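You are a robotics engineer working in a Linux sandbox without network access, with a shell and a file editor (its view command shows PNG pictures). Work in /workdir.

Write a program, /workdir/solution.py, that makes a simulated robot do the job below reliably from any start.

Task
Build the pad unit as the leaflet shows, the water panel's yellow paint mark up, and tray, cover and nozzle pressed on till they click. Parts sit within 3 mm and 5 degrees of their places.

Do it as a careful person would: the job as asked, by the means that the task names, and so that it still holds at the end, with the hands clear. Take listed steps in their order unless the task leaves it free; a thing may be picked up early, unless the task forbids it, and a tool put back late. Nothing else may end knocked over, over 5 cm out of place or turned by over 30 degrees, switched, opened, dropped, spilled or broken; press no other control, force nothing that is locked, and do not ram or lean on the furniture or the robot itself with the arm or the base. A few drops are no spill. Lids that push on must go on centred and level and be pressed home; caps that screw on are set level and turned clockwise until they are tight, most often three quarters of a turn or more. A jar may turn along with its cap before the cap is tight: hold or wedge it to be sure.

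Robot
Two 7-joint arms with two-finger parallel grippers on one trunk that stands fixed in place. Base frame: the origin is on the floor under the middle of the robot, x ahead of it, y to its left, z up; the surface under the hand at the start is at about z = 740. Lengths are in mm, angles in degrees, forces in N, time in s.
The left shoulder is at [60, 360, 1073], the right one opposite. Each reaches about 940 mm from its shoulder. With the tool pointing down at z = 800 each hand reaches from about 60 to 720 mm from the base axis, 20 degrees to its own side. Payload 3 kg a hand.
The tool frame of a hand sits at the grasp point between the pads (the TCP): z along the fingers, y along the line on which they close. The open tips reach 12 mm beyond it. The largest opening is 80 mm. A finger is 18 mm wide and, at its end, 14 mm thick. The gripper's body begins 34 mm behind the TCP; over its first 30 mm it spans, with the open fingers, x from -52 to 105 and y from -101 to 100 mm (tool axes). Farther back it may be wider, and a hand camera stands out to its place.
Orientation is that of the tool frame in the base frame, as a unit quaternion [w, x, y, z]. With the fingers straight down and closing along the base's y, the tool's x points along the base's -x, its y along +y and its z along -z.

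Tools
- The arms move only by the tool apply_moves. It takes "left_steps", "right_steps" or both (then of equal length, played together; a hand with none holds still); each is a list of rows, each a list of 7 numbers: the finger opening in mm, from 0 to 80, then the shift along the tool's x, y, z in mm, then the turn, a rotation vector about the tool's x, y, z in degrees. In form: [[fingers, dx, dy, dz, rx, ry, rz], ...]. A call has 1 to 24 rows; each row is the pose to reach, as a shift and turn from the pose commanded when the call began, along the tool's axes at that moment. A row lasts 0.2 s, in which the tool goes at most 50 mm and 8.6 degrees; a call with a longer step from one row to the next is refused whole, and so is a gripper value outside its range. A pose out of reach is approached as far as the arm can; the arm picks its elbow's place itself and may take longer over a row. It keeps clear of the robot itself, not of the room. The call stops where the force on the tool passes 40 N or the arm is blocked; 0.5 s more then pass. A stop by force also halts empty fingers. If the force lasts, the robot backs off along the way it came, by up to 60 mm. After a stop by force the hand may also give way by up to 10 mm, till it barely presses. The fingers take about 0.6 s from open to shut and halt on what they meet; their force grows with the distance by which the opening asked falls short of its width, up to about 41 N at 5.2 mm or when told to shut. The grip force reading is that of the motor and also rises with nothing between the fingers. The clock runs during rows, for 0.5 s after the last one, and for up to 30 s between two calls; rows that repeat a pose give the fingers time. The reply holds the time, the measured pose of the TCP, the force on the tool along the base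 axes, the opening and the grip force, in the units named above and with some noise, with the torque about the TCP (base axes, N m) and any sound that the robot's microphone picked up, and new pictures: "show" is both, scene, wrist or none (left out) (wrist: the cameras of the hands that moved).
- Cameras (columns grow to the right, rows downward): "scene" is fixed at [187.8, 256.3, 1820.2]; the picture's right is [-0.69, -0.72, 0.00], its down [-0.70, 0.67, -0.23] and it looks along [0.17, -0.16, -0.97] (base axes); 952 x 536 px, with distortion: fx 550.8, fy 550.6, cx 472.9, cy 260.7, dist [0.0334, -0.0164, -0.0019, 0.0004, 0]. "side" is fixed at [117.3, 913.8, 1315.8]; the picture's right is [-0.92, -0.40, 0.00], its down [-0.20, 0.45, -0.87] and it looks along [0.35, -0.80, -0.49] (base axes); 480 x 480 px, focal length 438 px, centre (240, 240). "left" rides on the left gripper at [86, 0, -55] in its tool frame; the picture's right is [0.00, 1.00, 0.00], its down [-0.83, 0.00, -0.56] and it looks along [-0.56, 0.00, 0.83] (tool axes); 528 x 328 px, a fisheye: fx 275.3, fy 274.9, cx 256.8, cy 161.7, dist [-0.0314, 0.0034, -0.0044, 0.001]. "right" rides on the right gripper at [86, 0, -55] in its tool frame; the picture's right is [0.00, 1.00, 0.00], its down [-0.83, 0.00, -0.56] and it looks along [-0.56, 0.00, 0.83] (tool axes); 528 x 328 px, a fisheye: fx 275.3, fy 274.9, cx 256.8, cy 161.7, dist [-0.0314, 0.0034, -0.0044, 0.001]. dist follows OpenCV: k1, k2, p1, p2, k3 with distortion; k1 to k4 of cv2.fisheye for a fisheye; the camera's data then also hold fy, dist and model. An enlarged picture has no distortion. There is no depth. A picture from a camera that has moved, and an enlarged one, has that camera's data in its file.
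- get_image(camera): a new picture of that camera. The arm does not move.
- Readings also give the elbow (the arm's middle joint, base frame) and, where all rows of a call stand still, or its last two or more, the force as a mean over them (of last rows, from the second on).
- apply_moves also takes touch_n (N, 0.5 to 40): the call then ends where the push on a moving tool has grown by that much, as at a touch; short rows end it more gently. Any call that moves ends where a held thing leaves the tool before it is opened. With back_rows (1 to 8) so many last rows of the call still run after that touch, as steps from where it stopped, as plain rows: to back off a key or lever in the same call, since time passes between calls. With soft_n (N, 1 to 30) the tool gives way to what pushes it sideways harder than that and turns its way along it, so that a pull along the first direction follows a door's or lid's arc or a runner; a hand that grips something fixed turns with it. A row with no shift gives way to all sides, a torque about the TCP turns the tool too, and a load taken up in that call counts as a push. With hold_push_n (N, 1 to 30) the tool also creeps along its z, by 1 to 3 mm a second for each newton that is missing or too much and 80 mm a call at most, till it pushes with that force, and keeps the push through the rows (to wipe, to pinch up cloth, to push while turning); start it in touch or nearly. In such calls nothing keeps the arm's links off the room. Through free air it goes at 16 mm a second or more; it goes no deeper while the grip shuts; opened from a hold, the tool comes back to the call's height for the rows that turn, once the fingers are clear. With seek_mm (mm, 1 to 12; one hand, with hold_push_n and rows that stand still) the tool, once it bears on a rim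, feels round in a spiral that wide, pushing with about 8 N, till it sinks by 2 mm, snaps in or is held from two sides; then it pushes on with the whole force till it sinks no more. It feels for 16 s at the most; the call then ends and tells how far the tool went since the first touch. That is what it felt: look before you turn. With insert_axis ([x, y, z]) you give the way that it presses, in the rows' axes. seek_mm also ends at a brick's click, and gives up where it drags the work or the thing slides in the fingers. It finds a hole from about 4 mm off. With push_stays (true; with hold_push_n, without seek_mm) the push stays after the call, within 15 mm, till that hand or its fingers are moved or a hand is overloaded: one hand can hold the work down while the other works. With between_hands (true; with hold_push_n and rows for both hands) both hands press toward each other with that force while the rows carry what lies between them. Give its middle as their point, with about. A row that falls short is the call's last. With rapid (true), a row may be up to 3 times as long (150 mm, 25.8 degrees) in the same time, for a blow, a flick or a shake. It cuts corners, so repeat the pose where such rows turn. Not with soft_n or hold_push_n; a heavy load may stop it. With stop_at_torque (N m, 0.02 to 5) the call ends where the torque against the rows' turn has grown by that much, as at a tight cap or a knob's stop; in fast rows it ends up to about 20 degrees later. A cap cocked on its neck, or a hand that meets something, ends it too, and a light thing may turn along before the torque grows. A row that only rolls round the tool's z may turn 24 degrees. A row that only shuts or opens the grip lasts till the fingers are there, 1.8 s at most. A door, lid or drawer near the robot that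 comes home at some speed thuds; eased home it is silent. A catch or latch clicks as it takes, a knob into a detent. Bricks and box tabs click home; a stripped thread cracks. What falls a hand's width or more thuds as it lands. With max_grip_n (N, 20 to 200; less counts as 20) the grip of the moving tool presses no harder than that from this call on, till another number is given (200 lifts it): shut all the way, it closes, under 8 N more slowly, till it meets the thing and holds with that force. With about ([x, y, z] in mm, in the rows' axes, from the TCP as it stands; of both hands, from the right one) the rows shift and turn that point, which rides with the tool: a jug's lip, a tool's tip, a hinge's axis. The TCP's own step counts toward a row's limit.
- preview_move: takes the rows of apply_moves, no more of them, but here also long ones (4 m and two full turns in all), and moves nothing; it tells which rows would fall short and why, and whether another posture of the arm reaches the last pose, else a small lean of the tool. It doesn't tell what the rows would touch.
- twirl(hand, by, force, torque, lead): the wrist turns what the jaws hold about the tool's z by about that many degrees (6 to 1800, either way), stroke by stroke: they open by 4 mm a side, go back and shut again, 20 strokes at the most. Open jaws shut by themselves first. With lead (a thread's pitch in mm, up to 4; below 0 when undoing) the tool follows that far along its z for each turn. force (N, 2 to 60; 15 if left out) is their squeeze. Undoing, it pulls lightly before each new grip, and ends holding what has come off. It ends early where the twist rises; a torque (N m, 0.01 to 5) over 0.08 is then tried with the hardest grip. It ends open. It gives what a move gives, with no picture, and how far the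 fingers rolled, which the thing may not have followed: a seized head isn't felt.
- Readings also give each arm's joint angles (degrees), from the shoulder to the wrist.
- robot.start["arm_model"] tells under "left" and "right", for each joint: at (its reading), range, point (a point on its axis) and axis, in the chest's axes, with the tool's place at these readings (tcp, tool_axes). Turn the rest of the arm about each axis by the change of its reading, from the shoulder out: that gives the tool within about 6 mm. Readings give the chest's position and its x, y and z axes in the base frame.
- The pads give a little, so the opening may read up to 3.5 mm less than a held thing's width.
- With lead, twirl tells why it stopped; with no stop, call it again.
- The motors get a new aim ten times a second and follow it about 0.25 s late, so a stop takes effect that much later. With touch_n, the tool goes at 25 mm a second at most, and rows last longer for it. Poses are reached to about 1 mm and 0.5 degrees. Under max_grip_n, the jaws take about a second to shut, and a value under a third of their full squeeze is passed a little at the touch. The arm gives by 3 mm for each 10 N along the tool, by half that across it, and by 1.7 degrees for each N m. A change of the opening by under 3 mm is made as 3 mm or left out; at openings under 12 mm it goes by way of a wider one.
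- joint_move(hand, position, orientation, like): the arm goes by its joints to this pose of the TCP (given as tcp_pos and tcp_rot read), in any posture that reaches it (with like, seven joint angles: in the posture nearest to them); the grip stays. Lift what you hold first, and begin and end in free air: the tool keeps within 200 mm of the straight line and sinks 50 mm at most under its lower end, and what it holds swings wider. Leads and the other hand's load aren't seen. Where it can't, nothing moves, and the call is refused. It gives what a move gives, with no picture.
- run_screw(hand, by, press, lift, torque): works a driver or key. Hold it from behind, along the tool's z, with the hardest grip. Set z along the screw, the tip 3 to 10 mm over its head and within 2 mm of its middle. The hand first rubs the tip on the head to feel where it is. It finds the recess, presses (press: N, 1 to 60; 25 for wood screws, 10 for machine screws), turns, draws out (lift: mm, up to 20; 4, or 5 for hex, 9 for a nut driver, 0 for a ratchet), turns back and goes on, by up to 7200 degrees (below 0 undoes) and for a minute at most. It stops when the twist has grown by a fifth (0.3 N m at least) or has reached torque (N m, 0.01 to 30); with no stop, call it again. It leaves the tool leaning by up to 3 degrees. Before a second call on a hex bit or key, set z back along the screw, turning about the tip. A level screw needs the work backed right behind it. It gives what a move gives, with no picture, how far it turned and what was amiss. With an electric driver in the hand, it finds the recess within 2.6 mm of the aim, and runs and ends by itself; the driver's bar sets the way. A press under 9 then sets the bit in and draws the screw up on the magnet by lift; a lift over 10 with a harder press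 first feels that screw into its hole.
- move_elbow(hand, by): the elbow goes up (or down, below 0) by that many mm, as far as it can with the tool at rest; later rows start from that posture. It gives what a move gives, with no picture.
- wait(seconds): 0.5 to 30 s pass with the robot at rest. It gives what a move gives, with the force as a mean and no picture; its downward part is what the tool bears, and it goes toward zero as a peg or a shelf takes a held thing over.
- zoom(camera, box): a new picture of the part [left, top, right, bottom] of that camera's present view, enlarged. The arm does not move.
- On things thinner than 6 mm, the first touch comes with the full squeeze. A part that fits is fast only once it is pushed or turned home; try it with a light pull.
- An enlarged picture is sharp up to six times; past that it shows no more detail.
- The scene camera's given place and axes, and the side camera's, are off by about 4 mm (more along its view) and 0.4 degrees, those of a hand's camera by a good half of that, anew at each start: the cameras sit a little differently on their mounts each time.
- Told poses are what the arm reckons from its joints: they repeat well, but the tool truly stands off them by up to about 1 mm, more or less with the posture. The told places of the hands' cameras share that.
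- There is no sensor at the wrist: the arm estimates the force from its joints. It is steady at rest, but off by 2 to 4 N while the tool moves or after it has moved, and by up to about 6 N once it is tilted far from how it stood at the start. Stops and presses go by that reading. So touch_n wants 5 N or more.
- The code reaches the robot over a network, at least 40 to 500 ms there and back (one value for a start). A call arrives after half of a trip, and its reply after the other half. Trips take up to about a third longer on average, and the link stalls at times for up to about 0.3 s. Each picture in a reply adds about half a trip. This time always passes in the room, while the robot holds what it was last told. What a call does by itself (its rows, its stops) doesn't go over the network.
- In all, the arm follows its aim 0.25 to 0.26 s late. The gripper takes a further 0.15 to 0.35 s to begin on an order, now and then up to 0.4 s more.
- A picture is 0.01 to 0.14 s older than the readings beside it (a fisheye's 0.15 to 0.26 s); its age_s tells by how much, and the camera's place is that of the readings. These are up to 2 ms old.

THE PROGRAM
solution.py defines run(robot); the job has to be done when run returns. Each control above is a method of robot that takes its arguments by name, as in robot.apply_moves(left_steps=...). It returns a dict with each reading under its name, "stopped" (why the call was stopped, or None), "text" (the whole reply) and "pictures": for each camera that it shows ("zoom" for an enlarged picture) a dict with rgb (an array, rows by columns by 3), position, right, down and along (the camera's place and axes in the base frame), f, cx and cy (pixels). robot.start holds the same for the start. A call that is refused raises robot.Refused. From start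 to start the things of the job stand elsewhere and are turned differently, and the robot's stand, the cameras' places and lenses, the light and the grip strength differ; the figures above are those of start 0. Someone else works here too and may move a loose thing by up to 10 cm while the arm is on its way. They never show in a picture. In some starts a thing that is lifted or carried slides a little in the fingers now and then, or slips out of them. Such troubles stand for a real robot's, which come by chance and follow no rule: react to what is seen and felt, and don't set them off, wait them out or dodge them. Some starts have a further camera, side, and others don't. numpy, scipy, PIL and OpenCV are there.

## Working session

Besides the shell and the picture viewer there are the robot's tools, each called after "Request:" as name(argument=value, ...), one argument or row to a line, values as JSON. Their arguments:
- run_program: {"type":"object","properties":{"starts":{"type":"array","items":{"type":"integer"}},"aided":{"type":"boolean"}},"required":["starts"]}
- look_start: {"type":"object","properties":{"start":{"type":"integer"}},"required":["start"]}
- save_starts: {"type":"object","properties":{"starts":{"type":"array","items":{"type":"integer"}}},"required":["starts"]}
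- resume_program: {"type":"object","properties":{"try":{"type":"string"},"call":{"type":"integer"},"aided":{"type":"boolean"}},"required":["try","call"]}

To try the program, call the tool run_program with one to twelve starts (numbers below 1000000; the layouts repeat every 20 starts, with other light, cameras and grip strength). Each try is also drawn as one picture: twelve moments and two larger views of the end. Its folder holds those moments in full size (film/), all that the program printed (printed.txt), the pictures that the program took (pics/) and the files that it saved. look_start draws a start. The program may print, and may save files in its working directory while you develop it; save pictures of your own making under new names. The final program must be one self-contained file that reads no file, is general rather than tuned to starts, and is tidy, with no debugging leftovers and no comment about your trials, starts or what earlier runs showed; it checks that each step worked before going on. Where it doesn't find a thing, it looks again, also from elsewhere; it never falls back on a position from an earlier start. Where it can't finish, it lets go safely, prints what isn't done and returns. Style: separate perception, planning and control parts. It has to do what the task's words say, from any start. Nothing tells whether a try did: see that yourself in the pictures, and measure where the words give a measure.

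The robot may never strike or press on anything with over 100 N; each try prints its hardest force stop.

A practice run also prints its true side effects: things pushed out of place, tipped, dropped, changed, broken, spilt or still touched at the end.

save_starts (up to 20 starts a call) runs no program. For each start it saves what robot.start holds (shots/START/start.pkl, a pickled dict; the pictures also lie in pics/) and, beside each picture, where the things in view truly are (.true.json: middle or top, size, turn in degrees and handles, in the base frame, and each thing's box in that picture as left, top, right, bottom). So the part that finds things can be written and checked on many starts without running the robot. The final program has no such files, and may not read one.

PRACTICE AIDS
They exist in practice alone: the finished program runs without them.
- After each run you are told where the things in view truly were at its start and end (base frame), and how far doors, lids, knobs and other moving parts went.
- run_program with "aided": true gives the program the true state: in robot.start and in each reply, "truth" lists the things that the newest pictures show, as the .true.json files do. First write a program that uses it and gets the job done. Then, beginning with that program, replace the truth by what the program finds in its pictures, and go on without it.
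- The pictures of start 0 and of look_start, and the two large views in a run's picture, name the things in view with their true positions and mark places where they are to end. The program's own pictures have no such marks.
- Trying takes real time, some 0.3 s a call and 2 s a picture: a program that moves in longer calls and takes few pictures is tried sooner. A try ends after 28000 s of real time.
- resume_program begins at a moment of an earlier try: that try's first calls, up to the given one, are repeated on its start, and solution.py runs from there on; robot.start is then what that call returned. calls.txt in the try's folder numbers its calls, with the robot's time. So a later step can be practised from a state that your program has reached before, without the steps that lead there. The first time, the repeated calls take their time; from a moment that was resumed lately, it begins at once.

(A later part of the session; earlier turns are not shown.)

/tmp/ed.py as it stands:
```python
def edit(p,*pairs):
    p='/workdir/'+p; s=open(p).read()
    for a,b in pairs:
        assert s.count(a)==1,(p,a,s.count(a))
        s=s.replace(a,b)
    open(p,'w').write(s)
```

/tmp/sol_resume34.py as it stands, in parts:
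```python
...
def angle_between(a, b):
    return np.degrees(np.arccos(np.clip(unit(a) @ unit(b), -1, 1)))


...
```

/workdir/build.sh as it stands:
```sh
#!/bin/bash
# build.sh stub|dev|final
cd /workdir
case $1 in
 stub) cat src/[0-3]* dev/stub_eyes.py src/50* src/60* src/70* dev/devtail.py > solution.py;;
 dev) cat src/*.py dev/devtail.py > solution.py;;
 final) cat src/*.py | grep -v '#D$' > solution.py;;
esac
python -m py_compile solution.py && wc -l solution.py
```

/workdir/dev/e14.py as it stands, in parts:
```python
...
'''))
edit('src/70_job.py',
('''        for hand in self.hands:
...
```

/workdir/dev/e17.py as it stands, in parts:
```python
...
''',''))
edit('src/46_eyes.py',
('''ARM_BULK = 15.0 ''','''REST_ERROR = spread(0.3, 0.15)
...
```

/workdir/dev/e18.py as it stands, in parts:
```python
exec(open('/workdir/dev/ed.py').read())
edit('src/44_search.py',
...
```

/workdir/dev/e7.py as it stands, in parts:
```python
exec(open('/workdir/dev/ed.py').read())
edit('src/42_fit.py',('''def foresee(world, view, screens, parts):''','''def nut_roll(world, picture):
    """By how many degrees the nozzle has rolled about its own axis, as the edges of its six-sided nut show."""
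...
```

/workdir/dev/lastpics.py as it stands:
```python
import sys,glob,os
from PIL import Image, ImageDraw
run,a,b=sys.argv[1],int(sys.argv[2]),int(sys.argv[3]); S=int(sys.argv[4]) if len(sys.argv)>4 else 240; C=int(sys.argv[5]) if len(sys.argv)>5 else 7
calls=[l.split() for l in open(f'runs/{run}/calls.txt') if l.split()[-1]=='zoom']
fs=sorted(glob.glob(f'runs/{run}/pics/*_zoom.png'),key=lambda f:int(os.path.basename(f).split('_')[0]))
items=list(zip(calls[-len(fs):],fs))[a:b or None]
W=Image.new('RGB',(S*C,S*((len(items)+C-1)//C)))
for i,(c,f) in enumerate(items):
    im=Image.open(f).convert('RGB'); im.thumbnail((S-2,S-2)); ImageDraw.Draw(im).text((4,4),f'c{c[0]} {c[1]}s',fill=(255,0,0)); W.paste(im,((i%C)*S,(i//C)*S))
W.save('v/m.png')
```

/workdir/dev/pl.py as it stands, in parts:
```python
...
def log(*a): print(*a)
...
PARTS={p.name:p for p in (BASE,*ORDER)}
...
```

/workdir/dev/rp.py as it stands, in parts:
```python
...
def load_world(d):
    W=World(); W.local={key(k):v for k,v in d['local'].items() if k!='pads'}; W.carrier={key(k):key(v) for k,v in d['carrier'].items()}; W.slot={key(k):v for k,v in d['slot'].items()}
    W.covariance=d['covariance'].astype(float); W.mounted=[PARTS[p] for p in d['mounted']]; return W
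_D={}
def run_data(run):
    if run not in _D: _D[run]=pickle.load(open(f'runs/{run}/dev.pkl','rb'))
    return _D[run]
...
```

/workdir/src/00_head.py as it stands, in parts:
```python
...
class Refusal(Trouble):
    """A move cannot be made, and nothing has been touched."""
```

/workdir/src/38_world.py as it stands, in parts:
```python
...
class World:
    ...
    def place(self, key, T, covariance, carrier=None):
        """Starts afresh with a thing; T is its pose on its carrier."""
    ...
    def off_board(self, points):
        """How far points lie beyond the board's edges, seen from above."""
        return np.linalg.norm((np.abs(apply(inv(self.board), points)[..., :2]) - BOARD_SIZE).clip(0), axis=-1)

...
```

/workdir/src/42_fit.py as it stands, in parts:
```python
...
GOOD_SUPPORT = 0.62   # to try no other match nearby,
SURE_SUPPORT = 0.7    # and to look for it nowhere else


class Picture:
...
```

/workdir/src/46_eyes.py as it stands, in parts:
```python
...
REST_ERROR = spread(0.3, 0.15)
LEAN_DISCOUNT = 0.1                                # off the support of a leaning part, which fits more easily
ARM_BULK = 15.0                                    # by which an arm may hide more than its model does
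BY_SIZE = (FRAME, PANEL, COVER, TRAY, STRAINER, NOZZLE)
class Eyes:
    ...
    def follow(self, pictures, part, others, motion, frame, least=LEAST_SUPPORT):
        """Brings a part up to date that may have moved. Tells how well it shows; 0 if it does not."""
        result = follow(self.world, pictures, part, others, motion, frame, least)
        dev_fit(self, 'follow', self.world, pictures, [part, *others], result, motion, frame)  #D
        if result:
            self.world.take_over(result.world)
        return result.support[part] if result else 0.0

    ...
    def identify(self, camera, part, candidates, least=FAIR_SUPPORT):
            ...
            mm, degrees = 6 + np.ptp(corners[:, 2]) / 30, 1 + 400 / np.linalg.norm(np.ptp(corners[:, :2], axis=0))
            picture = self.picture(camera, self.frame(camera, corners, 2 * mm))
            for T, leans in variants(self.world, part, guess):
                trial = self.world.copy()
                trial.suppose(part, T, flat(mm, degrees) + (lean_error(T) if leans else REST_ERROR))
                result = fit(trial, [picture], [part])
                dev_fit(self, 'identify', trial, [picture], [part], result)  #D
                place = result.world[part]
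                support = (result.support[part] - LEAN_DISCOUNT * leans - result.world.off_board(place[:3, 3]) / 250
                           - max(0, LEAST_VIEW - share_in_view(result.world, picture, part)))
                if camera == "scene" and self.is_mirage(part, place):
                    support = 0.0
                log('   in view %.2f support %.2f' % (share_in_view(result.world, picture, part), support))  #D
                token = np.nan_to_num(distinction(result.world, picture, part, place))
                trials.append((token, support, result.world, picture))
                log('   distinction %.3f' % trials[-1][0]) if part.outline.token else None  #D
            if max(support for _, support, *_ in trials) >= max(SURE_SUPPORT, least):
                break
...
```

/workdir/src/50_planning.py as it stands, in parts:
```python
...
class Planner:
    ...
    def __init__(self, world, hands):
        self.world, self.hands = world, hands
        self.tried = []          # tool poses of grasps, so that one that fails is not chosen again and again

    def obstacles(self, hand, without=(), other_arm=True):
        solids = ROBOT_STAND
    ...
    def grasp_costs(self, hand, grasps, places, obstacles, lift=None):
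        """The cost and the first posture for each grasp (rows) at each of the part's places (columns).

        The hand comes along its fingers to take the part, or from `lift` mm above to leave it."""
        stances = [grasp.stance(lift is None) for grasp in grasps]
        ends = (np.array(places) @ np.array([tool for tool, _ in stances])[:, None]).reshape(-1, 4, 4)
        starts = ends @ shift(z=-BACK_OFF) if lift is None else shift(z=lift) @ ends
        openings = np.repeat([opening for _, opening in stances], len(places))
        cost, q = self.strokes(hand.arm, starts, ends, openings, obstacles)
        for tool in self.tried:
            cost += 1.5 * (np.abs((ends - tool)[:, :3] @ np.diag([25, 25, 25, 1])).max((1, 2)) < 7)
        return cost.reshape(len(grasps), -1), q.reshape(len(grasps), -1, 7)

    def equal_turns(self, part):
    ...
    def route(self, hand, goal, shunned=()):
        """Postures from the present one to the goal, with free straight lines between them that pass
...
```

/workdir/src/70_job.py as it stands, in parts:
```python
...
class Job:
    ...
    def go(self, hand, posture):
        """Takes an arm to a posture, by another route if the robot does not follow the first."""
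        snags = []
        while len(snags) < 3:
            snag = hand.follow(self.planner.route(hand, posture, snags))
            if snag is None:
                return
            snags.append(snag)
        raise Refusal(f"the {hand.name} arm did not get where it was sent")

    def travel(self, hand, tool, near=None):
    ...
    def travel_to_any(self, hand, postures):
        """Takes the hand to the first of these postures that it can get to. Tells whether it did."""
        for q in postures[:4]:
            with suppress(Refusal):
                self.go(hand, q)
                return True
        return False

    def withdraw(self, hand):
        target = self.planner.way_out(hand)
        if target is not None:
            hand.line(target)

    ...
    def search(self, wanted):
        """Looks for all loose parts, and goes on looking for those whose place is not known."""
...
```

```bash
cd /workdir && echo == 2; grep -n "PROPPED\|TROUBLE" runs/061_start2/log.txt | head -6; awk '/cover slipped/,/was not found/' runs/061_start2/log.txt | grep "identify" | cut -c1-110 | head -24; echo == 13; awk '/PROPPED cover/,0' runs/061_start13/log.txt | grep -v "in view\|distinction\|identify" | cut -c1-230 | head -50
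```

```text
== 2
170:289   347 TROUBLE the tray slipped out of the fingers
219:383   474 PROPPED cover [ 501. -372.  801.]
238:406   506 TROUBLE the cover slipped out of the fingers
297:448   562 TROUBLE the cover was not found
356:489   618 TROUBLE the cover was not found
415:530   676 TROUBLE the cover was not found
413   514 #91 identify s cover 0.39 d4.7/1.0 T-B[-4.1 10.6 10.5] y9.0 t60
413   514 #92 identify s cover 0.30 d5.3/6.9 T-B[  1.    4.5 -12.7] y9.0 t60
413   514 #93 identify s cover 0.49 d12.5/9.4 T-B[  1.5  -3.8 -23.9] y9.0 t60
413   514 #94 identify s cover 0.39 d17.6/7.1 T-B[  1.8  -9.  -16.7] y9.0 t60
418   521 #95 identify r cover 0.27 d4.9/1.0 T-B[-4.5 10.2 10.5] y9.0 t60
418   521 #96 identify r cover 0.50 d10.8/5.2 T-B[  5.7   0.6 -26.1] y9.0 t60
418   521 #97 identify r cover 0.49 d10.0/6.1 T-B[  7.8  -2.6 -26.6] y9.0 t60
418   521 #98 identify r cover 0.52 d12.3/18.7 T-B[  4.2  -1.  -16.5] y9.0 t60
442   556 #99 identify r cover 0.00 d0.0/0.0 T-B[-5.  21.  10.5] y9.0 t60
442   556 #100 identify r cover 0.00 d0.0/0.0 T-B[  1.   22.1 -17.7] y9.0 t60
442   556 #101 identify r cover 0.00 d0.0/0.0 T-B[  1.1  21.7 -20.7] y9.0 t60
442   556 #102 identify r cover 0.00 d0.0/0.0 T-B[  1.7  22.7 -22.8] y9.0 t60
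443   556 #103 identify r cover 0.00 d0.0/0.0 T-B[-50.    3.   10.5] y9.0 t60
443   556 #104 identify r cover 0.00 d0.0/0.0 T-B[-50.    3.  -19.5] y9.0 t60
443   556 #105 identify r cover 0.00 d0.0/0.0 T-B[-58.3  -1.6 -29. ] y9.0 t60
443   556 #106 identify r cover 0.00 d0.0/0.0 T-B[-55.    1.  -18.5] y9.0 t60
444   556 #107 identify r cover 0.00 d0.0/0.0 T-B[-74.   -6.   10.5] y9.0 t60
444   556 #108 identify r cover 0.00 d0.0/0.0 T-B[-79.9  -9.3 -19.9] y9.0 t60
444   556 #109 identify r cover 0.00 d0.0/0.0 T-B[-80.5 -10.1 -24.8] y9.0 t60
444   556 #110 identify r cover 0.00 d0.0/0.0 T-B[-78.9  -8.2 -18.5] y9.0 t60
== 13
579   856 PROPPED cover [ 352. -156.  801.]
582   862 follow right 3 5.9s 79.0 want [-28 -32   0 131   0  81 -28] off 0.2
585   865 #984 follow 0.83:3*,0.83:-4,0.83:-10 s nozzle 0.83 d0.1/0.0 T-B[-0.  -0.2 -0. ] y172.0 t90
587   865 plan cover ('left', '8.0', array([  0.,   0.,  -3., 127., 127.,   0.]), 45, array([ 73.,  31.,   0., 109., -39.,  55.,  41.]), array([ 490.,  -15., 1110.]))
590   873 diverted [ 62.   5.   1. 133. -34.  56.  36.] [ 73.  31.   0. 109. -39.  55.  41.] [ 61.   6.   3. 133. -34.  57.  36.]
591   874 diverted [ 63.  10.   5. 117. -30.  68.  33.] [ 73.  25.   1. 110. -37.  60.  37.] [ 63.  10.   5. 117. -30.  68.  33.]
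591   874 route [30.   25.83] 128 1 [[ 63.  10.   5. 117. -30.  68.  33.]
 [ 73.  31.   0. 109. -39.  55.  41.]]
591   874 TROUBLE no free way for the left hand
595   882 follow left 3 7.5s 91.0 want [-28 -32   0 131   0  81 -28] off 0.3
597   883 #989 follow 0.85:13*,0.85:5,0.85:-1 s cover 0.85 d0.4/0.0 T-B[-0.6  0.  -0.2] y-59.0 t33
598   883 #990 follow 0.83:3*,0.83:-4,0.83:-10 s nozzle 0.83 d0.1/0.0 T-B[-0.3  0.3 -0. ] y172.0 t90
598   883 plan cover ('left', '8.0', array([   0.,    0.,   -3.,  127., -127.,    0.]), 45, array([  73.,   31.,    0.,  109.,  -39.,   55., -139.]), array([ 490.,  -15., 1110.]))
601   890 diverted [  57.  -10.    8.  124.  -21.   82. -105.] [  73.   31.    0.  109.  -39.   55. -139.] [  56.  -10.    9.  124.  -21.   81. -105.]
602   892 diverted [  66.   22.    6.  101.  -29.   74. -122.] [  73.   31.    0.  109.  -39.   55. -139.] [  64.   22.    9.  101.  -30.   74. -121.]
603   894 diverted [  70.   17.    4.  103.  -33.   73. -143.] [  73.   31.    0.  109.  -39.   55. -139.] [  70.   18.    4.  103.  -33.   74. -143.]
603   894 TROUBLE the left arm did not get where it was sent
607   901 follow left 3 7.1s 115.0 want [-28 -32   0 131   0  81 -28] off 0.4
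609   902 #991 follow 0.85:14*,0.85:5,0.85:-1 s cover 0.85 d0.1/0.0 T-B[-0.6  0.1 -0.1] y-59.0 t33
610   902 #992 follow 0.83:3*,0.83:-4,0.83:-10 s nozzle 0.83 d0.0/0.0 T-B[-0.2  0.3 -0. ] y172.0 t90
610   902 plan cover ('left', '8.5', array([  0.,   0.,  -3., 166., -69.,   0.]), 45, array([ 73.,  31.,   0., 109., -39.,  55., -94.]), array([ 490.,  -15., 1110.]))
613   909 diverted [ 57. -10.   8. 124. -21.  82. -71.] [ 73.  31.   0. 109. -39.  55. -94.] [ 56. -10.   9. 124. -21.  82. -72.]
614   911 diverted [ 67.  22.   6. 101. -29.  74. -83.] [ 73.  31.   0. 109. -39.  55. -94.] [ 65.  22.   8. 101. -30.  74. -82.]
616   914 diverted [  69.   28.   -1.  106.  -37.   58. -103.] [ 73.  31.   0. 109. -39.  55. -94.] [  67.   28.    1.  106.  -39.   59. -102.]
616   914 TROUBLE the left arm did not get where it was sent
620   922 follow left 4 8.4s 95.0 want [-28 -32   0 131   0  81 -28] off 0.2
622   923 #993 follow 0.84:14*,0.84:5,0.84:-1 s cover 0.84 d0.1/0.0 T-B[-0.5  0.1 -0.1] y-59.0 t33
623   923 #994 follow 0.83:4*,0.83:-4,0.84:-10 s nozzle 0.83 d0.0/0.0 T-B[-0.2  0.3 -0. ] y172.0 t90
623   923 plan cover ('left', '8.5', array([  0.,   0.,  -3., 166.,  69.,   0.]), 45, array([ 73.,  31.,   0., 109., -39.,  55.,  -4.]), array([ 490.,  -15., 1110.]))
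626   931 diverted [ 62.   5.   1. 133. -34.  56.  -3.] [ 73.  31.   0. 109. -39.  55.  -4.] [ 60.   5.   4. 133. -34.  56.  -3.]
627   932 diverted [ 62.  10.   6. 118. -30.  68.  -7.] [ 73.  25.   1. 110. -37.  60.  -8.] [ 62.  10.   6. 118. -30.  68.  -6.]
627   932 route [30.   25.65] 135 1 [[ 62.  10.   6. 118. -30.  68.  -6.]
 [ 73.  31.   0. 109. -39.  55.  -4.]]
627   932 TROUBLE no free way for the left hand
631   940 follow left 3 8.1s 89.0 want [-28 -32   0 131   0  81 -28] off 0.4
633   941 #995 follow 0.85:14*,0.85:6,0.85:-0 s cover 0.85 d0.1/0.0 T-B[-0.5  0.1 -0.1] y-59.0 t33
634   941 #996 follow 0.83:3*,0.83:-4,0.83:-10 s nozzle 0.83 d0.0/0.0 T-B[-0.3  0.4 -0. ] y172.0 t90
634   941 plan cover ('left', '8.8', array([  0.,   0.,  -3., 180.,   0.,   0.]), 45, array([ 73.,  31.,   0., 109., -39.,  55., -49.]), array([ 490.,  -15., 1110.]))
636   947 diverted [ 57. -10.   8. 124. -21.  82. -38.] [ 73.  31.   0. 109. -39.  55. -49.] [ 58. -10.   7. 124. -21.  81. -37.]
637   949 diverted [ 68.  22.   5. 101. -29.  74. -43.] [ 73.  31.   0. 109. -39.  55. -49.] [ 67.  22.   6. 101. -30.  74. -43.]
639   952 diverted [ 69.  34.  -2. 105. -39.  53. -54.] [ 73.  31.   0. 109. -39.  55. -49.] [ 68.  34.  -1. 106. -40.  54. -53.]
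639   952 TROUBLE the left arm did not get where it was sent
643   962 follow left 4 9.7s 96.0 want [-28 -32   0 131   0  81 -28] off 0.4
645   963 #997 follow 0.85:14*,0.85:5,0.85:-1 s cover 0.85 d0.1/0.0 T-B[-0.5  0.1 -0. ] y-59.0 t33
646   963 #998 follow 0.84:4*,0.83:-4,0.84:-10 s nozzle 0.84 d0.0/0.0 T-B[-0.3  0.4 -0. ] y172.0 t90
646   963 plan cover ('left', '8.9', array([  0.,   0.,  -3.,  69., 166.,   0.]), 45, array([ 73.,  31.,   0., 109., -39.,  55.,  86.]), array([ 490.,  -15., 1110.]))
649   970 diverted [ 63.   2.   2. 131. -32.  61.  73.] [ 73.  31.   0. 109. -39.  55.  86.] [ 61.   2.   3. 131. -32.  61.  73.]
651   973 diverted [ 69.  28.  -1. 106. -37.  58.  77.] [ 73.  31.   0. 109. -39.  55.  86.] [ 69.  28.  -0. 106. -38.  58.  78.]
651   973 route [30.   25.65] 131 1 [[ 69.  28.  -0. 106. -38.  58.  78.]
 [ 73.  31.   0. 109. -39.  55.  86.]]
```

```bash
cd /workdir && sed -n 74,183p src/60_control.py; sed -n 204,260p src/60_control.py; sed -n 37,125p src/25_robot.py; sed -n 330,345p src/50_planning.py
```

```text
    @property
    def held(self):
        """The load's pose in the tool's axes."""
        return self.world.local[self.load]

    @property
    def joints(self):
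        return self._reading("joint angles")

    @property
    def width(self):
        return float(self._reading("width"))

    @property
    def pushing(self):
        return np.linalg.norm(self._reading("wrist_force")) > 15

    def tool_solids(self):
        """The gripper and its load, in the tool's axes."""
        solids = gripper_solids(self.width)
        return solids + self.load.solids.at(self.held) if self.load else solids

    def solids(self, bulk=0.0):
        """The gripper and the arm, the latter thicker by `bulk`, where they are now."""
        balls = [pose(middle) for middle in self.arm.balls(self.joints[None])[0]]
        return gripper_solids(self.width).at(self.pose) + Solids(balls, np.outer(self.arm.RADII, [0.9] * 3) + bulk)

    def _move(self, name, commands, **arguments):
        """Makes a call that goes through these commanded poses. Tells whether a touch ended it."""
        stopped = self.link.call(name, **arguments)["stopped"] or ""
        if stopped:
            passed = [between(a, b, share) for a, b in zip([self.command, *commands], commands)
                      for share in np.linspace(0, 1, 9)]
            commands = [min(passed, key=lambda T: apart(T, self.told)[0])]
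        followed = np.less(apart(commands[-1], self.told), (3, 1.5)).all() or (self.pushing and not stopped)
        self.command = commands[-1] if followed else self.told
        if self.command is not commands[-1]: log('aim reset', self.name, name, np.round(twist(inv(commands[-1]) @ self.told), 1))  #D
        if self.load and ("left the tool" in stopped or self.width < self.grip_width - 5):
            lost = self.load
            self.release()
            raise Slip(lost)
        if stopped and "as much as was asked" not in stopped:
            raise (Trouble if "touch_n" in arguments else Knock)(f"the {self.name} hand was stopped: {stopped}")
        return bool(stopped)

    def _rows(self, openings, commands, **options):
        rows = [[float(opening), *map(float, twist(inv(self.command) @ T))] for opening, T in zip(openings, commands)]
        return self._move("apply_moves", commands, **{f"{self.name}_steps": rows}, **options)

    def play(self, poses, **options):
        """Goes through these poses, one to a row. Tells whether a touch ended the move."""
        commands = np.array(poses) @ inv(self.world.local[self.tool])
        for first in range(0, len(commands), MAX_ROWS):
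            chunk = list(commands[first:first + MAX_ROWS])
            if self._rows([self.opening] * len(chunk), chunk, **options):
                return True
            distance, angle = apart(self.told, chunk[-1])
            if distance > 15 and self.pushing and options:
                return True
            if distance > 15 or angle > 6:
                raise Trouble(f"the {self.name} hand fell {distance:.0f} mm and {angle:.0f} degrees short")
        return False

    def _leg(self, q):
        """Goes by the joints to a posture. Tells whether the arm has taken it."""
        tool = self.arm.forward(q[None])[0][0]
        x, y, z, w = Rotation.from_matrix(tool[:3, :3]).as_quat().tolist()
        try:
            self._move("joint_move", [tool], hand=self.name, position=tool[:3, 3].tolist(),
                       orientation=[w, x, y, z], like=q.tolist())
        except Refusal:
            return False
        return np.abs(np.diff(self.arm.balls(np.array([q, self.joints])), axis=0)).max() < 30

    def follow(self, route):
        """Goes by the joints from posture to posture, in legs short enough to stay on the way.

        If the robot refuses a leg, or takes another posture than the one asked, this stops and gives the
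        middle of that leg."""
        t0 = DEV['t']  #D
        for a, b in zip(route, route[1:]):
            stations = np.linspace(a, b, int(np.abs(a - b).max() / JOINT_LEG) + 2)
            for last, q in zip(stations, stations[1:]):
                if not self._leg(q):
                    log('diverted', np.round(last), np.round(q), np.round(self.joints))  #D
                    return (last + q) / 2
        log('follow', self.name, len(route), '%.1fs' % (DEV['t'] - t0), np.abs(route[0] - route[-1]).max().round(), 'want', np.round(route[-1]).astype(int), 'off', np.abs(self.joints - route[-1]).max().round(1))  #D
        return None

    def line(self, target, pace=0.3):
        """Goes straight to a pose, gathering and losing speed gently; pace 1 is the fastest."""
        distance, angle = apart(self.aim, target)
        count = int(np.ceil(max(distance / 45, angle / 7.5) / pace)) + 3
        speed = np.minimum(np.minimum(np.arange(1, count + 1), np.arange(count, 0, -1)), 4)
        self.play([between(self.aim, target, share) for share in np.cumsum(speed) / speed.sum()])

    def feel(self, targets, force, step=4.0):
        """Goes straight from target to target until it is pushed back. Tells whether it was."""
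        poses = []
        for a, b in zip([self.aim, *targets], targets):
            distance, angle = apart(a, b)
            count = max(int(np.ceil(max(distance, 4 * angle) / step)), 1)
            poses += [between(a, b, n / count) for n in range(1, count + 1)]
        return self.play(poses, touch_n=force)

    def set_fingers(self, opening):
        if opening == 0 or abs(opening - self.width) > 1.5:
            self.opening = opening
            self._rows([opening] * 3, [self.command] * 3)


        self.axes = unit(model["axis"]) @ chest[:3, :3].T
        self.tool = chest @ pose(model["tcp"]) @ axes(model["tool_axes"][2], np.array(model["tool_axes"][1]))
        self.sense = np.sign(self.axes[0, 2])       # the arms are mirror images of each other
        self.cross = np.cross(np.eye(3)[None], self.axes[:, None])
        self.middle = np.r_[self.EASY[:6], (self.low[6] + self.high[6]) / 2]

    def forward(self, q):
        """The tool's pose, and a point on each joint's axis with that axis."""
        angle = np.radians(q - self.at)[..., None, None]
        turns = np.eye(3) + np.sin(angle) * self.cross + (1 - np.cos(angle)) * (self.cross @ self.cross)
        links = np.tile(np.eye(4), (len(q), 7, 1, 1))
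        links[..., :3, :3] = turns
        links[..., :3, 3] = self.points - (turns @ self.points[..., None])[..., 0]
        for joint in range(1, 7):
            links[:, joint] = links[:, joint - 1] @ links[:, joint]
        points = (links[..., :3, :3] @ self.points[..., None])[..., 0] + links[..., :3, 3]
        return links[:, 6] @ self.tool, points, (links[..., :3, :3] @ self.axes[..., None])[..., 0]

    def margin(self, q):
        """How far the joints are from their limits; a stretched elbow and a folded wrist count as such."""
        return np.c_[q - self.low, self.high - q, q[:, 3] - 35, 150 - q[:, 5]].min(1)

    def strain(self, q):
        """How contorted the postures are."""
        return (((q - self.middle) / [150, 90, 70, 120, 110, 70, 170]) ** 2).sum(1)

    def solve(self, targets, seeds, rounds=12, easy=False):
        """Postures that reach the targets, and their margins (-90 where there is none).

        They are the nearest to the seeds, as the robot finds them on a straight move, or, if
        `easy`, those with the elbow on top."""
        q = np.array(np.broadcast_to(seeds, (len(targets), 7)), float)
        for left in range(rounds, -1, -1):
            tool, points, ways = self.forward(q)
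            turns = targets[:, :3, :3] @ tool[:, :3, :3].swapaxes(1, 2)
            error = np.c_[(targets - tool)[:, :3, 3] / 300, Rotation.from_matrix(turns).as_rotvec()]
            if not left:
                break
            J = np.concatenate([np.cross(ways, tool[:, None, :3, 3] - points) / 300, ways], 2).swapaxes(1, 2)
            inverse = np.linalg.solve(J @ J.swapaxes(1, 2) + 5e-4 * np.eye(6), J).swapaxes(1, 2)
            pull = np.zeros_like(q)
            if easy and left > 6:
                pull[:, 2] = -0.7 * np.radians(q[:, 2])
            step = np.degrees(pull + (inverse @ (error[..., None] - J @ pull[..., None]))[..., 0])
            q += step * np.minimum(1, 20 / np.abs(step).max(1, keepdims=True).clip(1e-9))
            if easy:
                q[:, 6] = (q[:, 6] - self.middle[6] + 180) % 360 - 180 + self.middle[6]
            q[:, :6] = q[:, :6].clip(self.low[:6], self.high[:6])
        return q, np.where(np.linalg.norm(error, axis=1) < 0.003, self.margin(q), -90.0)

    def swivelled(self, q, angle):
        """The postures with the elbow swung round the line from the shoulder to the wrist."""
        points, signs = self.forward(q)[1], [self.sense, 1, self.sense]
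        swing = Rotation.from_rotvec(unit(points[:, 4] - points[:, 1]) * angle, degrees=True)
        shoulder = Rotation.from_euler("ZYZ", q[:, :3] * signs, degrees=True)
        one = (swing * shoulder).as_euler("ZYZ", degrees=True) * signs
        other = (one * [1, -1, 1] + [360, 180, 360]) % 360 - 180
        return np.c_[np.where(np.abs(one[:, 2:]) < 90, one, other), q[:, 3:]]

    def balls(self, q):
        """The middles of the balls, of sizes RADII, that cover the arm's links."""
        tool, points, ways = self.forward(q)
        shoulder, elbow, wrist = points[:, 1], points[:, 3], points[:, 4]
        along = ways[:, 4] * np.sign((ways[:, 4] * (wrist - elbow)).sum(1, keepdims=True))
        upper = [shoulder + (points[:, 2] - shoulder) * share for share in (0, 0.35, 0.7)]
        lower = [wrist - along * back + self.sense * ways[:, 5] * aside
                 for back, aside in ((330, 0), (260, 0), (200, 40), (140, 70), (70, 80), (0, 70), (0, 15), (0, -15))]
        head = [tool[:, :3, 3] - tool[:, :3, 2] * back for back in (155, 200, 245)]
        return np.stack(upper + [elbow] + lower + head, 1)


                return nodes[path]
            done.add(last)
            for n in set(range(len(nodes))) - done:
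                so_far = cost + length[last, n]
                heapq.heappush(queue, (so_far + 1.5 * length[n, 1] * (n != 1), so_far, path + [n]))
        log('route', at_ends, len(nodes), len(done), np.round(nodes[:2]))  #D
        raise Refusal(f"no free way for the {hand.name} hand")
```

```bash
cd /workdir && awk '/PROPPED tray/,/FINAL/' runs/061_start15/log.txt | grep -v "in view\|distinction\|identify\|views\|follow [lr]" | cut -c1-200 | head -48; echo == 13; awk '/PROPPED tray/,/PROPPED cover/' runs/061_start13/log.txt | grep "PROPPED\|plan \|upright\|slide\|aside\|grip\|TROUBLE" | cut -c1-120 | head -40
```

```text
304   415 PROPPED tray [476.  70. 821.]
309   423 #69 follow 0.86:15*,0.86:8,0.86:2 s cover 0.86 d0.1/0.0 T-B[-0.8  1.1 -0.5] y0.0 t0
310   423 #70 follow 0.80:3*,0.81:-4,0.83:-9 s nozzle 0.80 d0.0/0.0 T-B[-0.5 -0.2 -0.3] y-147.0 t90
312   423    ends tray 0.196 0.196
312   423 plan tray ('right', '4.5', array([   0.,   12.,    1.,  127., -127.,    0.]), 80, array([  53.,   22.,    0.,  118.,  -27.,   45., -155.]), array([ 591.,  -66., 1091.]))
317   435 #79 follow 0.80:5*,0.80:3,0.80:-1 r tray 0.80 d2.8/0.3 T-B[-0.4  1.5 -2.2] y48.0 t18
317   435    ends tray 0.079 0.275
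317   435 moved by 3.2
321   442 #80 follow 0.73:7*,0.75:1,0.62:-7 r tray 0.73 d0.5/0.2 T-B[-0.5  1.5 -1.8] y48.0 t18
321   442    ends tray 0.124 0.398
321   442 moved by 1.0
323   446 grip right tray 70.4 28.2 [0.  1.  1.3]
327   451 #81 follow 0.68:3*,0.68:-4,0.67:-11 r tray 0.68 d0.5/0.4 T-B[-0.5  0.9 -1.8] y48.0 t18
333   460 #82 follow 0.78:11*,0.76:-1,0.66:-10 r tray 0.78 d0.1/0.1 T-B[ 0.6 -0.5  0.3] y-90.0 t0; frame 0.00 d0.0/0.0 T-B[-0.4  0.5 -0.3] y-90.0 t0; base 0.00 d0.0/0.0 T-B[ 0.2  0.4 -0.5] y-90.0 t0
341   467 #83 follow 0.77:31*,0.77:20,0.78:14 lllrs tray 0.77 d0.9/0.2 T-B[ 1.3 -0.9  0.1] y-90.0 t0; frame 0.77 d1.5/0.2 T-B[-0.7  1.8 -0.3] y-90.0 t0; base 0.54 d1.0/0.1 T-B[-0.4  1.2 -0.5] y-90.0 t
341   467   > tray off [-1.2  1.4 81.9 -0.  -0.1  0.5] doubt [0.41 0.35 0.33] ('slid', array([ 0.2,  0.1,  0.4,  0.4, -0.3,  0. ]))
349   473 #84 follow 0.75:41*,0.76:30,0.76:24 lllrrs tray 0.75 d0.4/0.2 T-B[ 1.1 -1.2 -0.4] y-90.0 t0; frame 0.77 d0.4/0.0 T-B[-0.9  1.9 -0.3] y-90.0 t0; base 0.67 d0.3/0.0 T-B[-0.6  1.4 -0.5] y-90.0 
349   473   > tray off [-0.1 -0.2 52.4  0.2 -0.1 -0. ] doubt [0.32 0.28 0.29] ('slid', array([ 0.2,  0.2,  0.3,  0.4, -0.4,  0. ]))
356   480 #85 follow 0.77:31*,0.77:23,0.78:17 llrrs tray 0.77 d0.4/1.3 T-B[ 0.7 -0.9 -0.2] y-90.0 t2; frame 0.80 d0.3/0.0 T-B[-0.8  1.1  0.8] y-90.0 t0; base 0.62 d0.1/0.0 T-B[-0.6  1.5 -0.4] y-90.0 t
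356   480   > tray off [ 0.3  0.5 33.3 -1.5 -0.1 -0.1] doubt [0.34 0.31 0.31] ('slid', array([0.1, 0.1, 0.3, 0.4, 0.8, 0. ]))
362   485 #86 follow 0.71:32*,0.71:24,0.73:16 llrr tray 0.71 d0.5/1.1 T-B[ 0.9 -1.1 -1.2] y-90.0 t2; frame 0.81 d0.1/0.0 T-B[-0.7  1.1 -0.2] y-90.0 t0; base 0.65 d0.0/0.0 T-B[-0.6  1.6 -0.4] y-90.0 t0
362   485   > tray off [ 0.1  0.7 33.3 -1.6 -0.2 -0.1] doubt [0.33 0.3  0.32] ('slid', array([-0. ,  0.1,  0.3,  0.4,  2. , -0. ]))
368   490 #87 follow 0.74:34*,0.75:26,0.75:18 llrr tray 0.74 d0.2/1.3 T-B[ 0.9 -0.9 -1. ] y-90.0 t2; frame 0.78 d0.3/0.0 T-B[-0.7  1.3 -0.2] y-90.0 t0; base 0.67 d0.2/0.0 T-B[-0.5  1.7 -0.4] y-90.0 t0
368   490   > tray off [ 0.3  0.8 33.1 -1.7 -0.1 -0. ] doubt [0.32 0.3  0.32] ('slid', array([ 0.1,  0.1,  0.4,  0.4,  3.2, -0.1]))
368   490 TROUBLE the tray could not be lined up
373   500 #88 follow 0.76:11*,0.77:1,0.78:-8 r tray 0.76 d0.1/0.4 T-B[ 1.1 -1.3 -0.8] y-90.0 t2; frame 0.00 d0.0/0.0 T-B[-0.7  0.2 -0.2] y-90.0 t0; base 0.00 d0.0/0.0 T-B[-0.5  1.7 -0.4] y-90.0 t0
381   506 #89 follow 0.76:40*,0.76:27,0.76:19 lllrs tray 0.76 d0.3/0.2 T-B[ 1.3 -1.3 -0.7] y-90.0 t2; frame 0.79 d1.1/0.0 T-B[-0.6  1.  -0.2] y-90.0 t0; base 0.51 d0.6/0.0 T-B[-0.6  2.4 -0.4] y-90.0 t
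381   506   > tray off [-0.1  0.9 84.8 -1.9 -0.1 -0.1] doubt [0.35 0.32 0.29] ('slid', array([0. , 0.1, 0.3, 0.4, 3.8, 0. ]))
388   513 #90 follow 0.75:48*,0.75:35,0.76:28 lllrr tray 0.75 d0.2/0.2 T-B[ 1.  -1.3 -0.3] y-90.0 t0; frame 0.77 d0.2/0.0 T-B[-0.6  1.  -0.3] y-90.0 t0; base 0.60 d0.2/0.0 T-B[-0.5  2.2 -0.4] y-90.0 t
388   513   > tray off [ 0.2 -0.  52.3  0.1 -0.   0. ] doubt [0.31 0.26 0.27] ('slid', array([ 0.1,  0.1,  0.3,  0.4,  3.6, -0.1]))
394   519 #91 follow 0.75:33*,0.76:26,0.75:17 llrr tray 0.75 d0.4/1.2 T-B[ 0.8 -0.7 -0.1] y-90.0 t2; frame 0.80 d0.4/0.0 T-B[-0.6  1.3  0.7] y-90.0 t0; base 0.63 d0.1/0.0 T-B[-0.5  2.3 -0.4] y-90.0 t0
394   519   > tray off [ 0.3  0.4 33.2 -1.5 -0.2 -0.1] doubt [0.33 0.3  0.3 ] ('slid', array([ 0.1,  0. ,  0.2,  0.4,  4.9, -0. ]))
400   524 #92 follow 0.77:39*,0.77:31,0.78:24 llrr tray 0.77 d0.2/1.1 T-B[ 0.9 -0.6 -0.1] y-90.0 t2; frame 0.77 d0.3/0.0 T-B[-0.5  1.3  0.8] y-90.0 t0; base 0.67 d0.1/0.0 T-B[-0.3  2.2 -0.4] y-90.0 t0
400   524   > tray off [ 0.3  0.5 33.2 -1.5 -0.3 -0.1] doubt [0.32 0.29 0.3 ] ('slid', array([ 0. ,  0. ,  0.2,  0.4,  6. , -0. ]))
406   528 #93 follow 0.71:31*,0.73:27,0.72:18 llrr tray 0.71 d0.3/1.3 T-B[ 1.  -0.7 -0.9] y-90.0 t2; frame 0.79 d0.3/0.0 T-B[-0.2  1.1 -0.2] y-90.0 t0; base 0.64 d0.1/0.0 T-B[-0.2  2.2 -0.4] y-90.0 t0
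406   528   > tray off [ 0.5  0.4 33.  -1.8 -0.1 -0.1] doubt [0.33 0.29 0.32] ('slid', array([0.1, 0. , 0.3, 0.4, 7.3, 0. ]))
406   528 TROUBLE the tray could not be lined up
411   538 #94 follow 0.79:15*,0.79:4,0.79:-5 r tray 0.79 d0.0/0.3 T-B[ 1.3 -0.6 -0.3] y-90.0 t2; frame 0.00 d0.0/0.0 T-B[-0.3  0.9 -0.2] y-90.0 t0; base 0.00 d0.0/0.0 T-B[-0.2  2.2 -0.4] y-90.0 t0
419   548 #95 follow 0.82:45*,0.82:34,0.82:24 lllr tray 0.82 d0.9/0.2 T-B[ 1.  -0.5  0.5] y-90.0 t2; frame 0.77 d1.1/0.3 T-B[-0.1 -0.3 -0.4] y-90.0 t0; base 0.00 d1.0/0.3 T-B[-0.1  1.1 -0.5] y-90.0 t0
419   548   > tray off [ 0.7 -2.2 83.4 -1.7  0.1 -0.4] doubt [0.47 0.37 0.21] ('slid', array([ 0. ,  0.1,  0.5,  0.5,  7.7, -0. ]))
426   555 #96 follow 0.80:49*,0.78:36,0.79:32 lllrr tray 0.80 d0.4/0.2 T-B[ 0.5 -0.7  0.4] y-90.0 t0; frame 0.72 d0.0/0.0 T-B[-0.1 -0.4 -0.4] y-90.0 t0; base 0.63 d0.6/0.1 T-B[ 0.   0.6 -0.5] y-90.0 t
426   555   > tray off [ 0.2  0.1 52.5  0.2 -0.1  0.1] doubt [0.37 0.27 0.21] ('slid', array([0.1, 0.1, 0.3, 0.7, 7.6, 0. ]))
433   561 #97 follow 0.76:46*,0.76:33,0.77:29 lllrr tray 0.76 d0.3/0.1 T-B[ 1.5  0.2 -0.6] y-90.0 t0; frame 0.73 d0.1/0.0 T-B[-0.2 -0.5 -0.4] y-90.0 t0; base 0.62 d0.2/0.1 T-B[-0.   0.4 -0.5] y-90.0 t
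433   561   > tray off [ 0.1  0.1 32.5  0.2 -0.2  0.1] doubt [0.35 0.25 0.19] ('slid', array([0. , 0.1, 0.3, 0.7, 7.6, 0. ]))
434   569 down [-0.8  0.6  1.5] False [-1.3  0.9  1.6]
435   573 TEXT ['heard: snap']
435   573 press [0.3 0.9 0.4] True [-0.3  0.1  2.4]
444   579 #98 follow 0.77:19,0.78:27*,0.79:19 lllrrs tray 0.78 d1.2/0.7 T-B[ 1.7 -0.1 -1.2] y-90.0 t0; frame 0.73 d1.6/0.2 T-B[-0.6 -0.1 -0.5] y-90.0 t0; base 0.53 d0.7/0.1 T-B[-0.7  0.2 -0.5] y-90.0 
== 13
291   379 PROPPED tray [ 382. -314.  836.]
309   390 upright tray ('left', '3.4', array([  30.,    0.,   19., -143.,   -0.,  110.]), 44, array([ 69.,  44.,   0.,  
324   419 TROUBLE the tray is no longer where it was
341   448 upright tray ('left', '3.4', array([ 35.,   0.,  13.,   0., -75.,   0.]), 44, array([ 66.,  33.,   0.,  95., -
357   478 TROUBLE the tray is no longer where it was
373   503 upright tray None
373   503 slide tray None
373   503 TROUBLE there is no room to grasp the tray
396   546 upright tray None
396   546 slide tray None
396   546 TROUBLE there is no room to grasp the tray
423   590 upright tray None
423   590 slide tray ('left', '3.4', array([  55.,    2.,  -10.,  142.,    0., -110.]), 44, array([ 63.,  41.,   0.,  80
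440   618 TROUBLE the tray is no longer where it was
468   667 upright tray None
468   667 slide tray ('left', '4.9', array([  55.,    2.,  -10., -142.,    0.,  110.]), 44, array([ 63.,  41.,   0.,  80
489   724 TROUBLE the left hand fell 64 mm and 0 degrees short
502   737 plan tray ('right', '5.1', array([   0.,  -12.,    1.,  127., -127.,    0.]), 80, array([ 40.,   2.,   0., 149
513   758 grip right tray 70.3 35.1 [-0.5  2.1 -1.8]
556   812 plan cover ('right', '7.7', array([   0.,    0.,   -3.,  127., -127.,    0.]), 45, array([  59.,   58.,    0.,
569   837 grip right cover 26.4 35.2 [ 1.1  0.2 -0.3]
579   856 PROPPED cover [ 352. -156.  801.]
```

```bash
cd /workdir && cat > /tmp/t_stat.py <<'E'
exec(open('/workdir/dev/rp.py').read())
import re,collections
S=collections.defaultdict(list)
for d in sorted(glob.glob('runs/06[01]_start*')):
    run=d[5:]; F=run_data(run)['fits']
    for l in open(d+'/log.txt'):
        m=re.search(r'#(\d+) identify (\w) (tray|cover) ([\d.]+) .*T-B\[(.*)\] y(\S+) t(\d+)',l)
        if not m: continue
        f=F[int(m[1])]; part=PARTS[m[3]]; W=load_world(f['prior']); P=load_world(f['post'])[part]
        own=W.slot[part]; lean=W.covariance[own,own][4,4]>30
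        off=np.array(m[5].split(),float); tilt=angle_between(P[:3,2],Z)
        good=np.linalg.norm(off[:2])<8 and abs(off[2])<13 and abs(tilt-int(m[7]))<7
        if float(m[4])>=0.55: S[m[3],'s' if m[2]=='s' else 'h',bool(lean),bool(good)].append(float(m[4]))
    _D.clear()
bins=[.55,.6,.65,.7,.725,.75,.775,.8,1]
print(bins)
for k in sorted(S): print(k,np.histogram(S[k],bins)[0])
E
export OMP_NUM_THREADS=1; python /tmp/t_stat.py
```

```text
[0.55, 0.6, 0.65, 0.7, 0.725, 0.75, 0.775, 0.8, 1]
('cover', 'h', False, False) [1 0 1 0 0 0 0 0]
('cover', 'h', True, False) [21  4  0  0  0  0  0  0]
('cover', 'h', True, True) [ 0  0  0  1  0  0  0 17]
('cover', 's', False, False) [ 9  1  0 10  0  0  0  2]
('cover', 's', False, True) [ 0  1  1  0  1  0  0 18]
('cover', 's', True, False) [ 4 17 39  1  2  0  0  0]
('cover', 's', True, True) [ 0  0  1  1  0  1  4 33]
('tray', 'h', False, False) [11  7 10  1  5  0  0  0]
('tray', 'h', True, False) [69 47 28 11  2  5  1  9]
('tray', 'h', True, True) [ 1  1  2  0  2  2  5 16]
('tray', 's', False, False) [22 16  2  4  2  1  3  2]
('tray', 's', False, True) [1 0 4 5 9 7 4 6]
('tray', 's', True, False) [56 71 42 11  6  8  3  4]
('tray', 's', True, True) [ 4  0  3  0  0  3  3 15]
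```

```bash
cd /workdir && cat > dev/e19.py <<'E'
exec(open('/workdir/dev/ed.py').read())
edit('src/42_fit.py',
('''SURE_SUPPORT = 0.7    # and to look for it nowhere else
''','''SURE_SUPPORT = 0.7    # and to look for it nowhere else
LEAN_SUPPORT = 0.81   # a part that leans has more ways to fit, so what it lacks of this counts against it
'''))
edit('src/46_eyes.py',
('''LEAN_DISCOUNT = 0.1                                # off the support of a leaning part, which fits more easily
''',''),
('''                support = (result.support[part] - LEAN_DISCOUNT * leans - result.world.off_board(place[:3, 3]) / 250
''','''                support = (result.support[part] - result.world.off_board(place[:3, 3]) / 250
                           - max(0, LEAN_SUPPORT - result.support[part]) * 3 * leans
'''))
edit('src/50_planning.py',
('''        self.tried = []          # tool poses of grasps, so that one that fails is not chosen again and again
''','''        self.tried = []          # tool poses of grasps, so that one that fails is not chosen again and again
        self.unreached = []      # hands, and postures that they could not get to
'''),
('''        return cost.reshape(len(grasps), -1), q.reshape(len(grasps), -1, 7)
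''','''        for owner, posture in self.unreached:
            cost += 4 * (owner is hand) * (np.abs(q - posture)[:, :6].max(1) < 12)
        return cost.reshape(len(grasps), -1), q.reshape(len(grasps), -1, 7)
'''))
edit('src/70_job.py',
('''        while len(snags) < 3:
            snag = hand.follow(self.planner.route(hand, posture, snags))
            if snag is None:
                return
            snags.append(snag)
        raise Refusal(f"the {hand.name} arm did not get where it was sent")
''','''        with suppress(Refusal):
            while len(snags) < 3:
                snag = hand.follow(self.planner.route(hand, posture, snags))
                if snag is None:
                    return
                snags.append(snag)
        self.planner.unreached.append((hand, posture))
        raise Refusal(f"the {hand.name} arm found no way to where it was sent")
'''))
E
python dev/e19.py && sed -n 1,10p src/60_control.py && grep -n "class Trouble" -A22 src/*.py | cut -d- -f3- | head -30; grep -n "^#9[89][0-9] \|#98[4-9]" runs/061_start13/log.txt | cut -c1-100
```

```text
# ==================================================================================================
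# Control
# ==================================================================================================

MAX_ROWS = 24
JOINT_LEG = 50.0
SIDES = {"left": 1, "right": -1}
ARM_ERROR = spread(0.7, 0.06)


src/00_head.py:18:class Trouble(Exception):
    """Something did not go as it should; the step is begun afresh."""


class Slip(Trouble):
    """A part has slipped out of the fingers."""

    def __init__(self, part):
        super().__init__(f"the {part.name} slipped out of the fingers")
        self.part = part


class Knock(Trouble):
    """An arm has run into something on what was taken for a free way."""


class Refusal(Trouble):
    """A move cannot be made, and nothing has been touched."""


2922:585   865 #984 follow 0.83:3*,0.83:-4,0.83:-10 s nozzle 0.83 d0.1/0.0 T-B[-0.  -0.2 -0. ] y172.
2923:587   865 #985 identify s cover 0.43 d3.4/1.2 T-B[-4.8 -2.3  8.5] y-59.0 t33
2925:587   865 #986 identify s cover 0.62 d5.3/18.2 T-B[-2.9 -1.9 -2.2] y-59.0 t33
2927:587   865 #987 identify s cover 0.85 d7.3/7.7 T-B[-0.5 -0.1 -0.5] y-59.0 t33
2929:587   865 #988 identify s cover 0.56 d1.5/5.2 T-B[-1.9 -1.4 -8.3] y-59.0 t33
2938:597   883 #989 follow 0.85:13*,0.85:5,0.85:-1 s cover 0.85 d0.4/0.0 T-B[-0.6  0.  -0.2] y-59.0 
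```

```bash
cd /workdir && sed -n 581,587p runs/061_start13/calls.txt; ./build.sh dev && python dev/resume.py 061_start13 984 cover && python -m py_compile solution.py && echo ok
```

```text
581 860.5 s joint_move
582 862.4 s joint_move
583 864.3 s apply_moves
584 865.4 s wait
585 865.6 s zoom
586 865.9 s zoom
587 866.7 s zoom
2743 solution.py
ok
```

Request:
resume_program(
  try="061_start13",
  call=584,
  aided=true,
)

```text
start 13: the program ran to its end; ended at 1028 s after 146 calls; force stops 0; side effects: none; picture: runs/062_start13/film.png
truly, at the start (base frame, mm): drain strainer middle [321.0, -253.0, 764.0], turned 105.0 degrees; short pad frame middle [429.0, 307.0, 780.0], turned -90.0 degrees; small water panel middle [430.0, -330.0, 878.0], turned -36.0 degrees; black water tray middle [326.0, -59.0, 777.0], turned -71.0 degrees; splash cover middle [455.0, 307.0, 765.0], turned 0.0 degrees; feed nozzle middle [460.0, -272.0, 762.0], turned 175.0 degrees; blue work t-shirt middle [658.0, -508.0, 788.0], its own corners (two of the hem, then the upper outer ends) [[649.0, -415.0, 749.0], [677.0, -519.0, 746.0], [528.0, -428.0, 756.0], [717.0, -439.0, 745.0]], the middle of its top edge [625.0, -617.0, 749.0], 12% lying open; white laundry tote middle [635.0, -516.0, 777.0], turned -180.0 degrees; pad leaflet middle [788.0, 200.0, 873.0], turned -79.0 degrees; drain base middle [490.0, -15.0, 804.0], turned -90.0 degrees; pad kit board middle [430.0, 30.0, 761.0], turned -90.0 degrees
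truly, at the end (base frame, mm): drain strainer middle [490.0, -15.0, 770.0], turned 140.0 degrees; short pad frame middle [490.0, -14.0, 933.0], turned -90.0 degrees; small water panel middle [490.0, -13.0, 938.0], turned 90.0 degrees; black water tray middle [366.0, -318.0, 782.0], turned -179.0 degrees; splash cover middle [491.0, -15.0, 1074.0], turned 90.0 degrees; feed nozzle middle [446.0, -270.0, 763.0], turned 174.0 degrees
Trouble: the left arm found no way to where it was sent.
Trouble: the left arm found no way to where it was sent.
Trouble: the cover did not click.
Trouble: the cover did not click.
Trouble: the cover did not click.
Trouble: the cover did not click.
Trouble: the cover did not click.
Trouble: the cover did not click.
Trouble: the cover did not click.
Trouble: the cover did not click.
Not mounted: cover, nozzle
```

```bash
cd /workdir && grep "plan \|aside\|grip\|TROUBLE\|diverted" runs/062_start13/log.txt | cut -c1-190 | head -16; python dev/lastpics.py 062_start13 0 4 400 4
```

```text
 14   880 plan cover ('left', '7.9', array([  0.,   0.,  -3., 127., 127.,   0.]), 45, array([ 73.,  31.,   0., 110., -39.,  54.,  41.]), array([ 490.,  -15., 1110.]))
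 19   891 diverted [ 62.   5.   1. 134. -34.  56.  36.] [ 73.  31.   0. 110. -39.  54.  41.] [ 52.   5.  11. 134. -35.  56.  37.]
 20   893 diverted [ 60.  21.  10. 114. -35.  62.  38.] [ 73.  31.   0. 110. -39.  54.  41.] [ 60.  21.  10. 114. -35.  62.  38.]
 20   893 TROUBLE the left arm found no way to where it was sent
 28   902 plan cover ('left', '8.9', array([   0.,    0.,   -2., -121.,  121.,   13.]), 45, array([  73.,   39.,    0.,   95.,  -29.,   70., -147.]), array([ 490.,  -15., 1110.]))
 31   908 diverted [  57.   -3.    7.  115.  -15.   90. -109.] [  73.   39.    0.   95.  -29.   70. -147.] [  53.   -3.   10.  115.  -15.   90. -109.]
 32   910 diverted [  66.   29.    6.   87.  -22.   87. -127.] [  73.   39.    0.   95.  -29.   70. -147.] [  63.   30.    9.   87.  -23.   88. -127.]
 33   912 diverted [  71.   27.    3.   88.  -26.   88. -148.] [  73.   39.    0.   95.  -29.   70. -147.] [  69.   27.    5.   88.  -27.   89. -147.]
 33   912 TROUBLE the left arm found no way to where it was sent
 41   920 plan cover ('left', '9.0', array([   0.,    0.,   -2.,  121., -121.,   13.]), 45, array([  72.,   25.,    0.,  121.,  -55.,   42., -126.]), array([ 490.,  -15., 1110.]))
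 54   942 grip left cover 26.1 35.0 [1.5 2.3 0.1]
 98   992 TROUBLE the cover did not click
103   992 TROUBLE the cover did not click
108   992 TROUBLE the cover did not click
113   992 TROUBLE the cover did not click
118   992 TROUBLE the cover did not click
```

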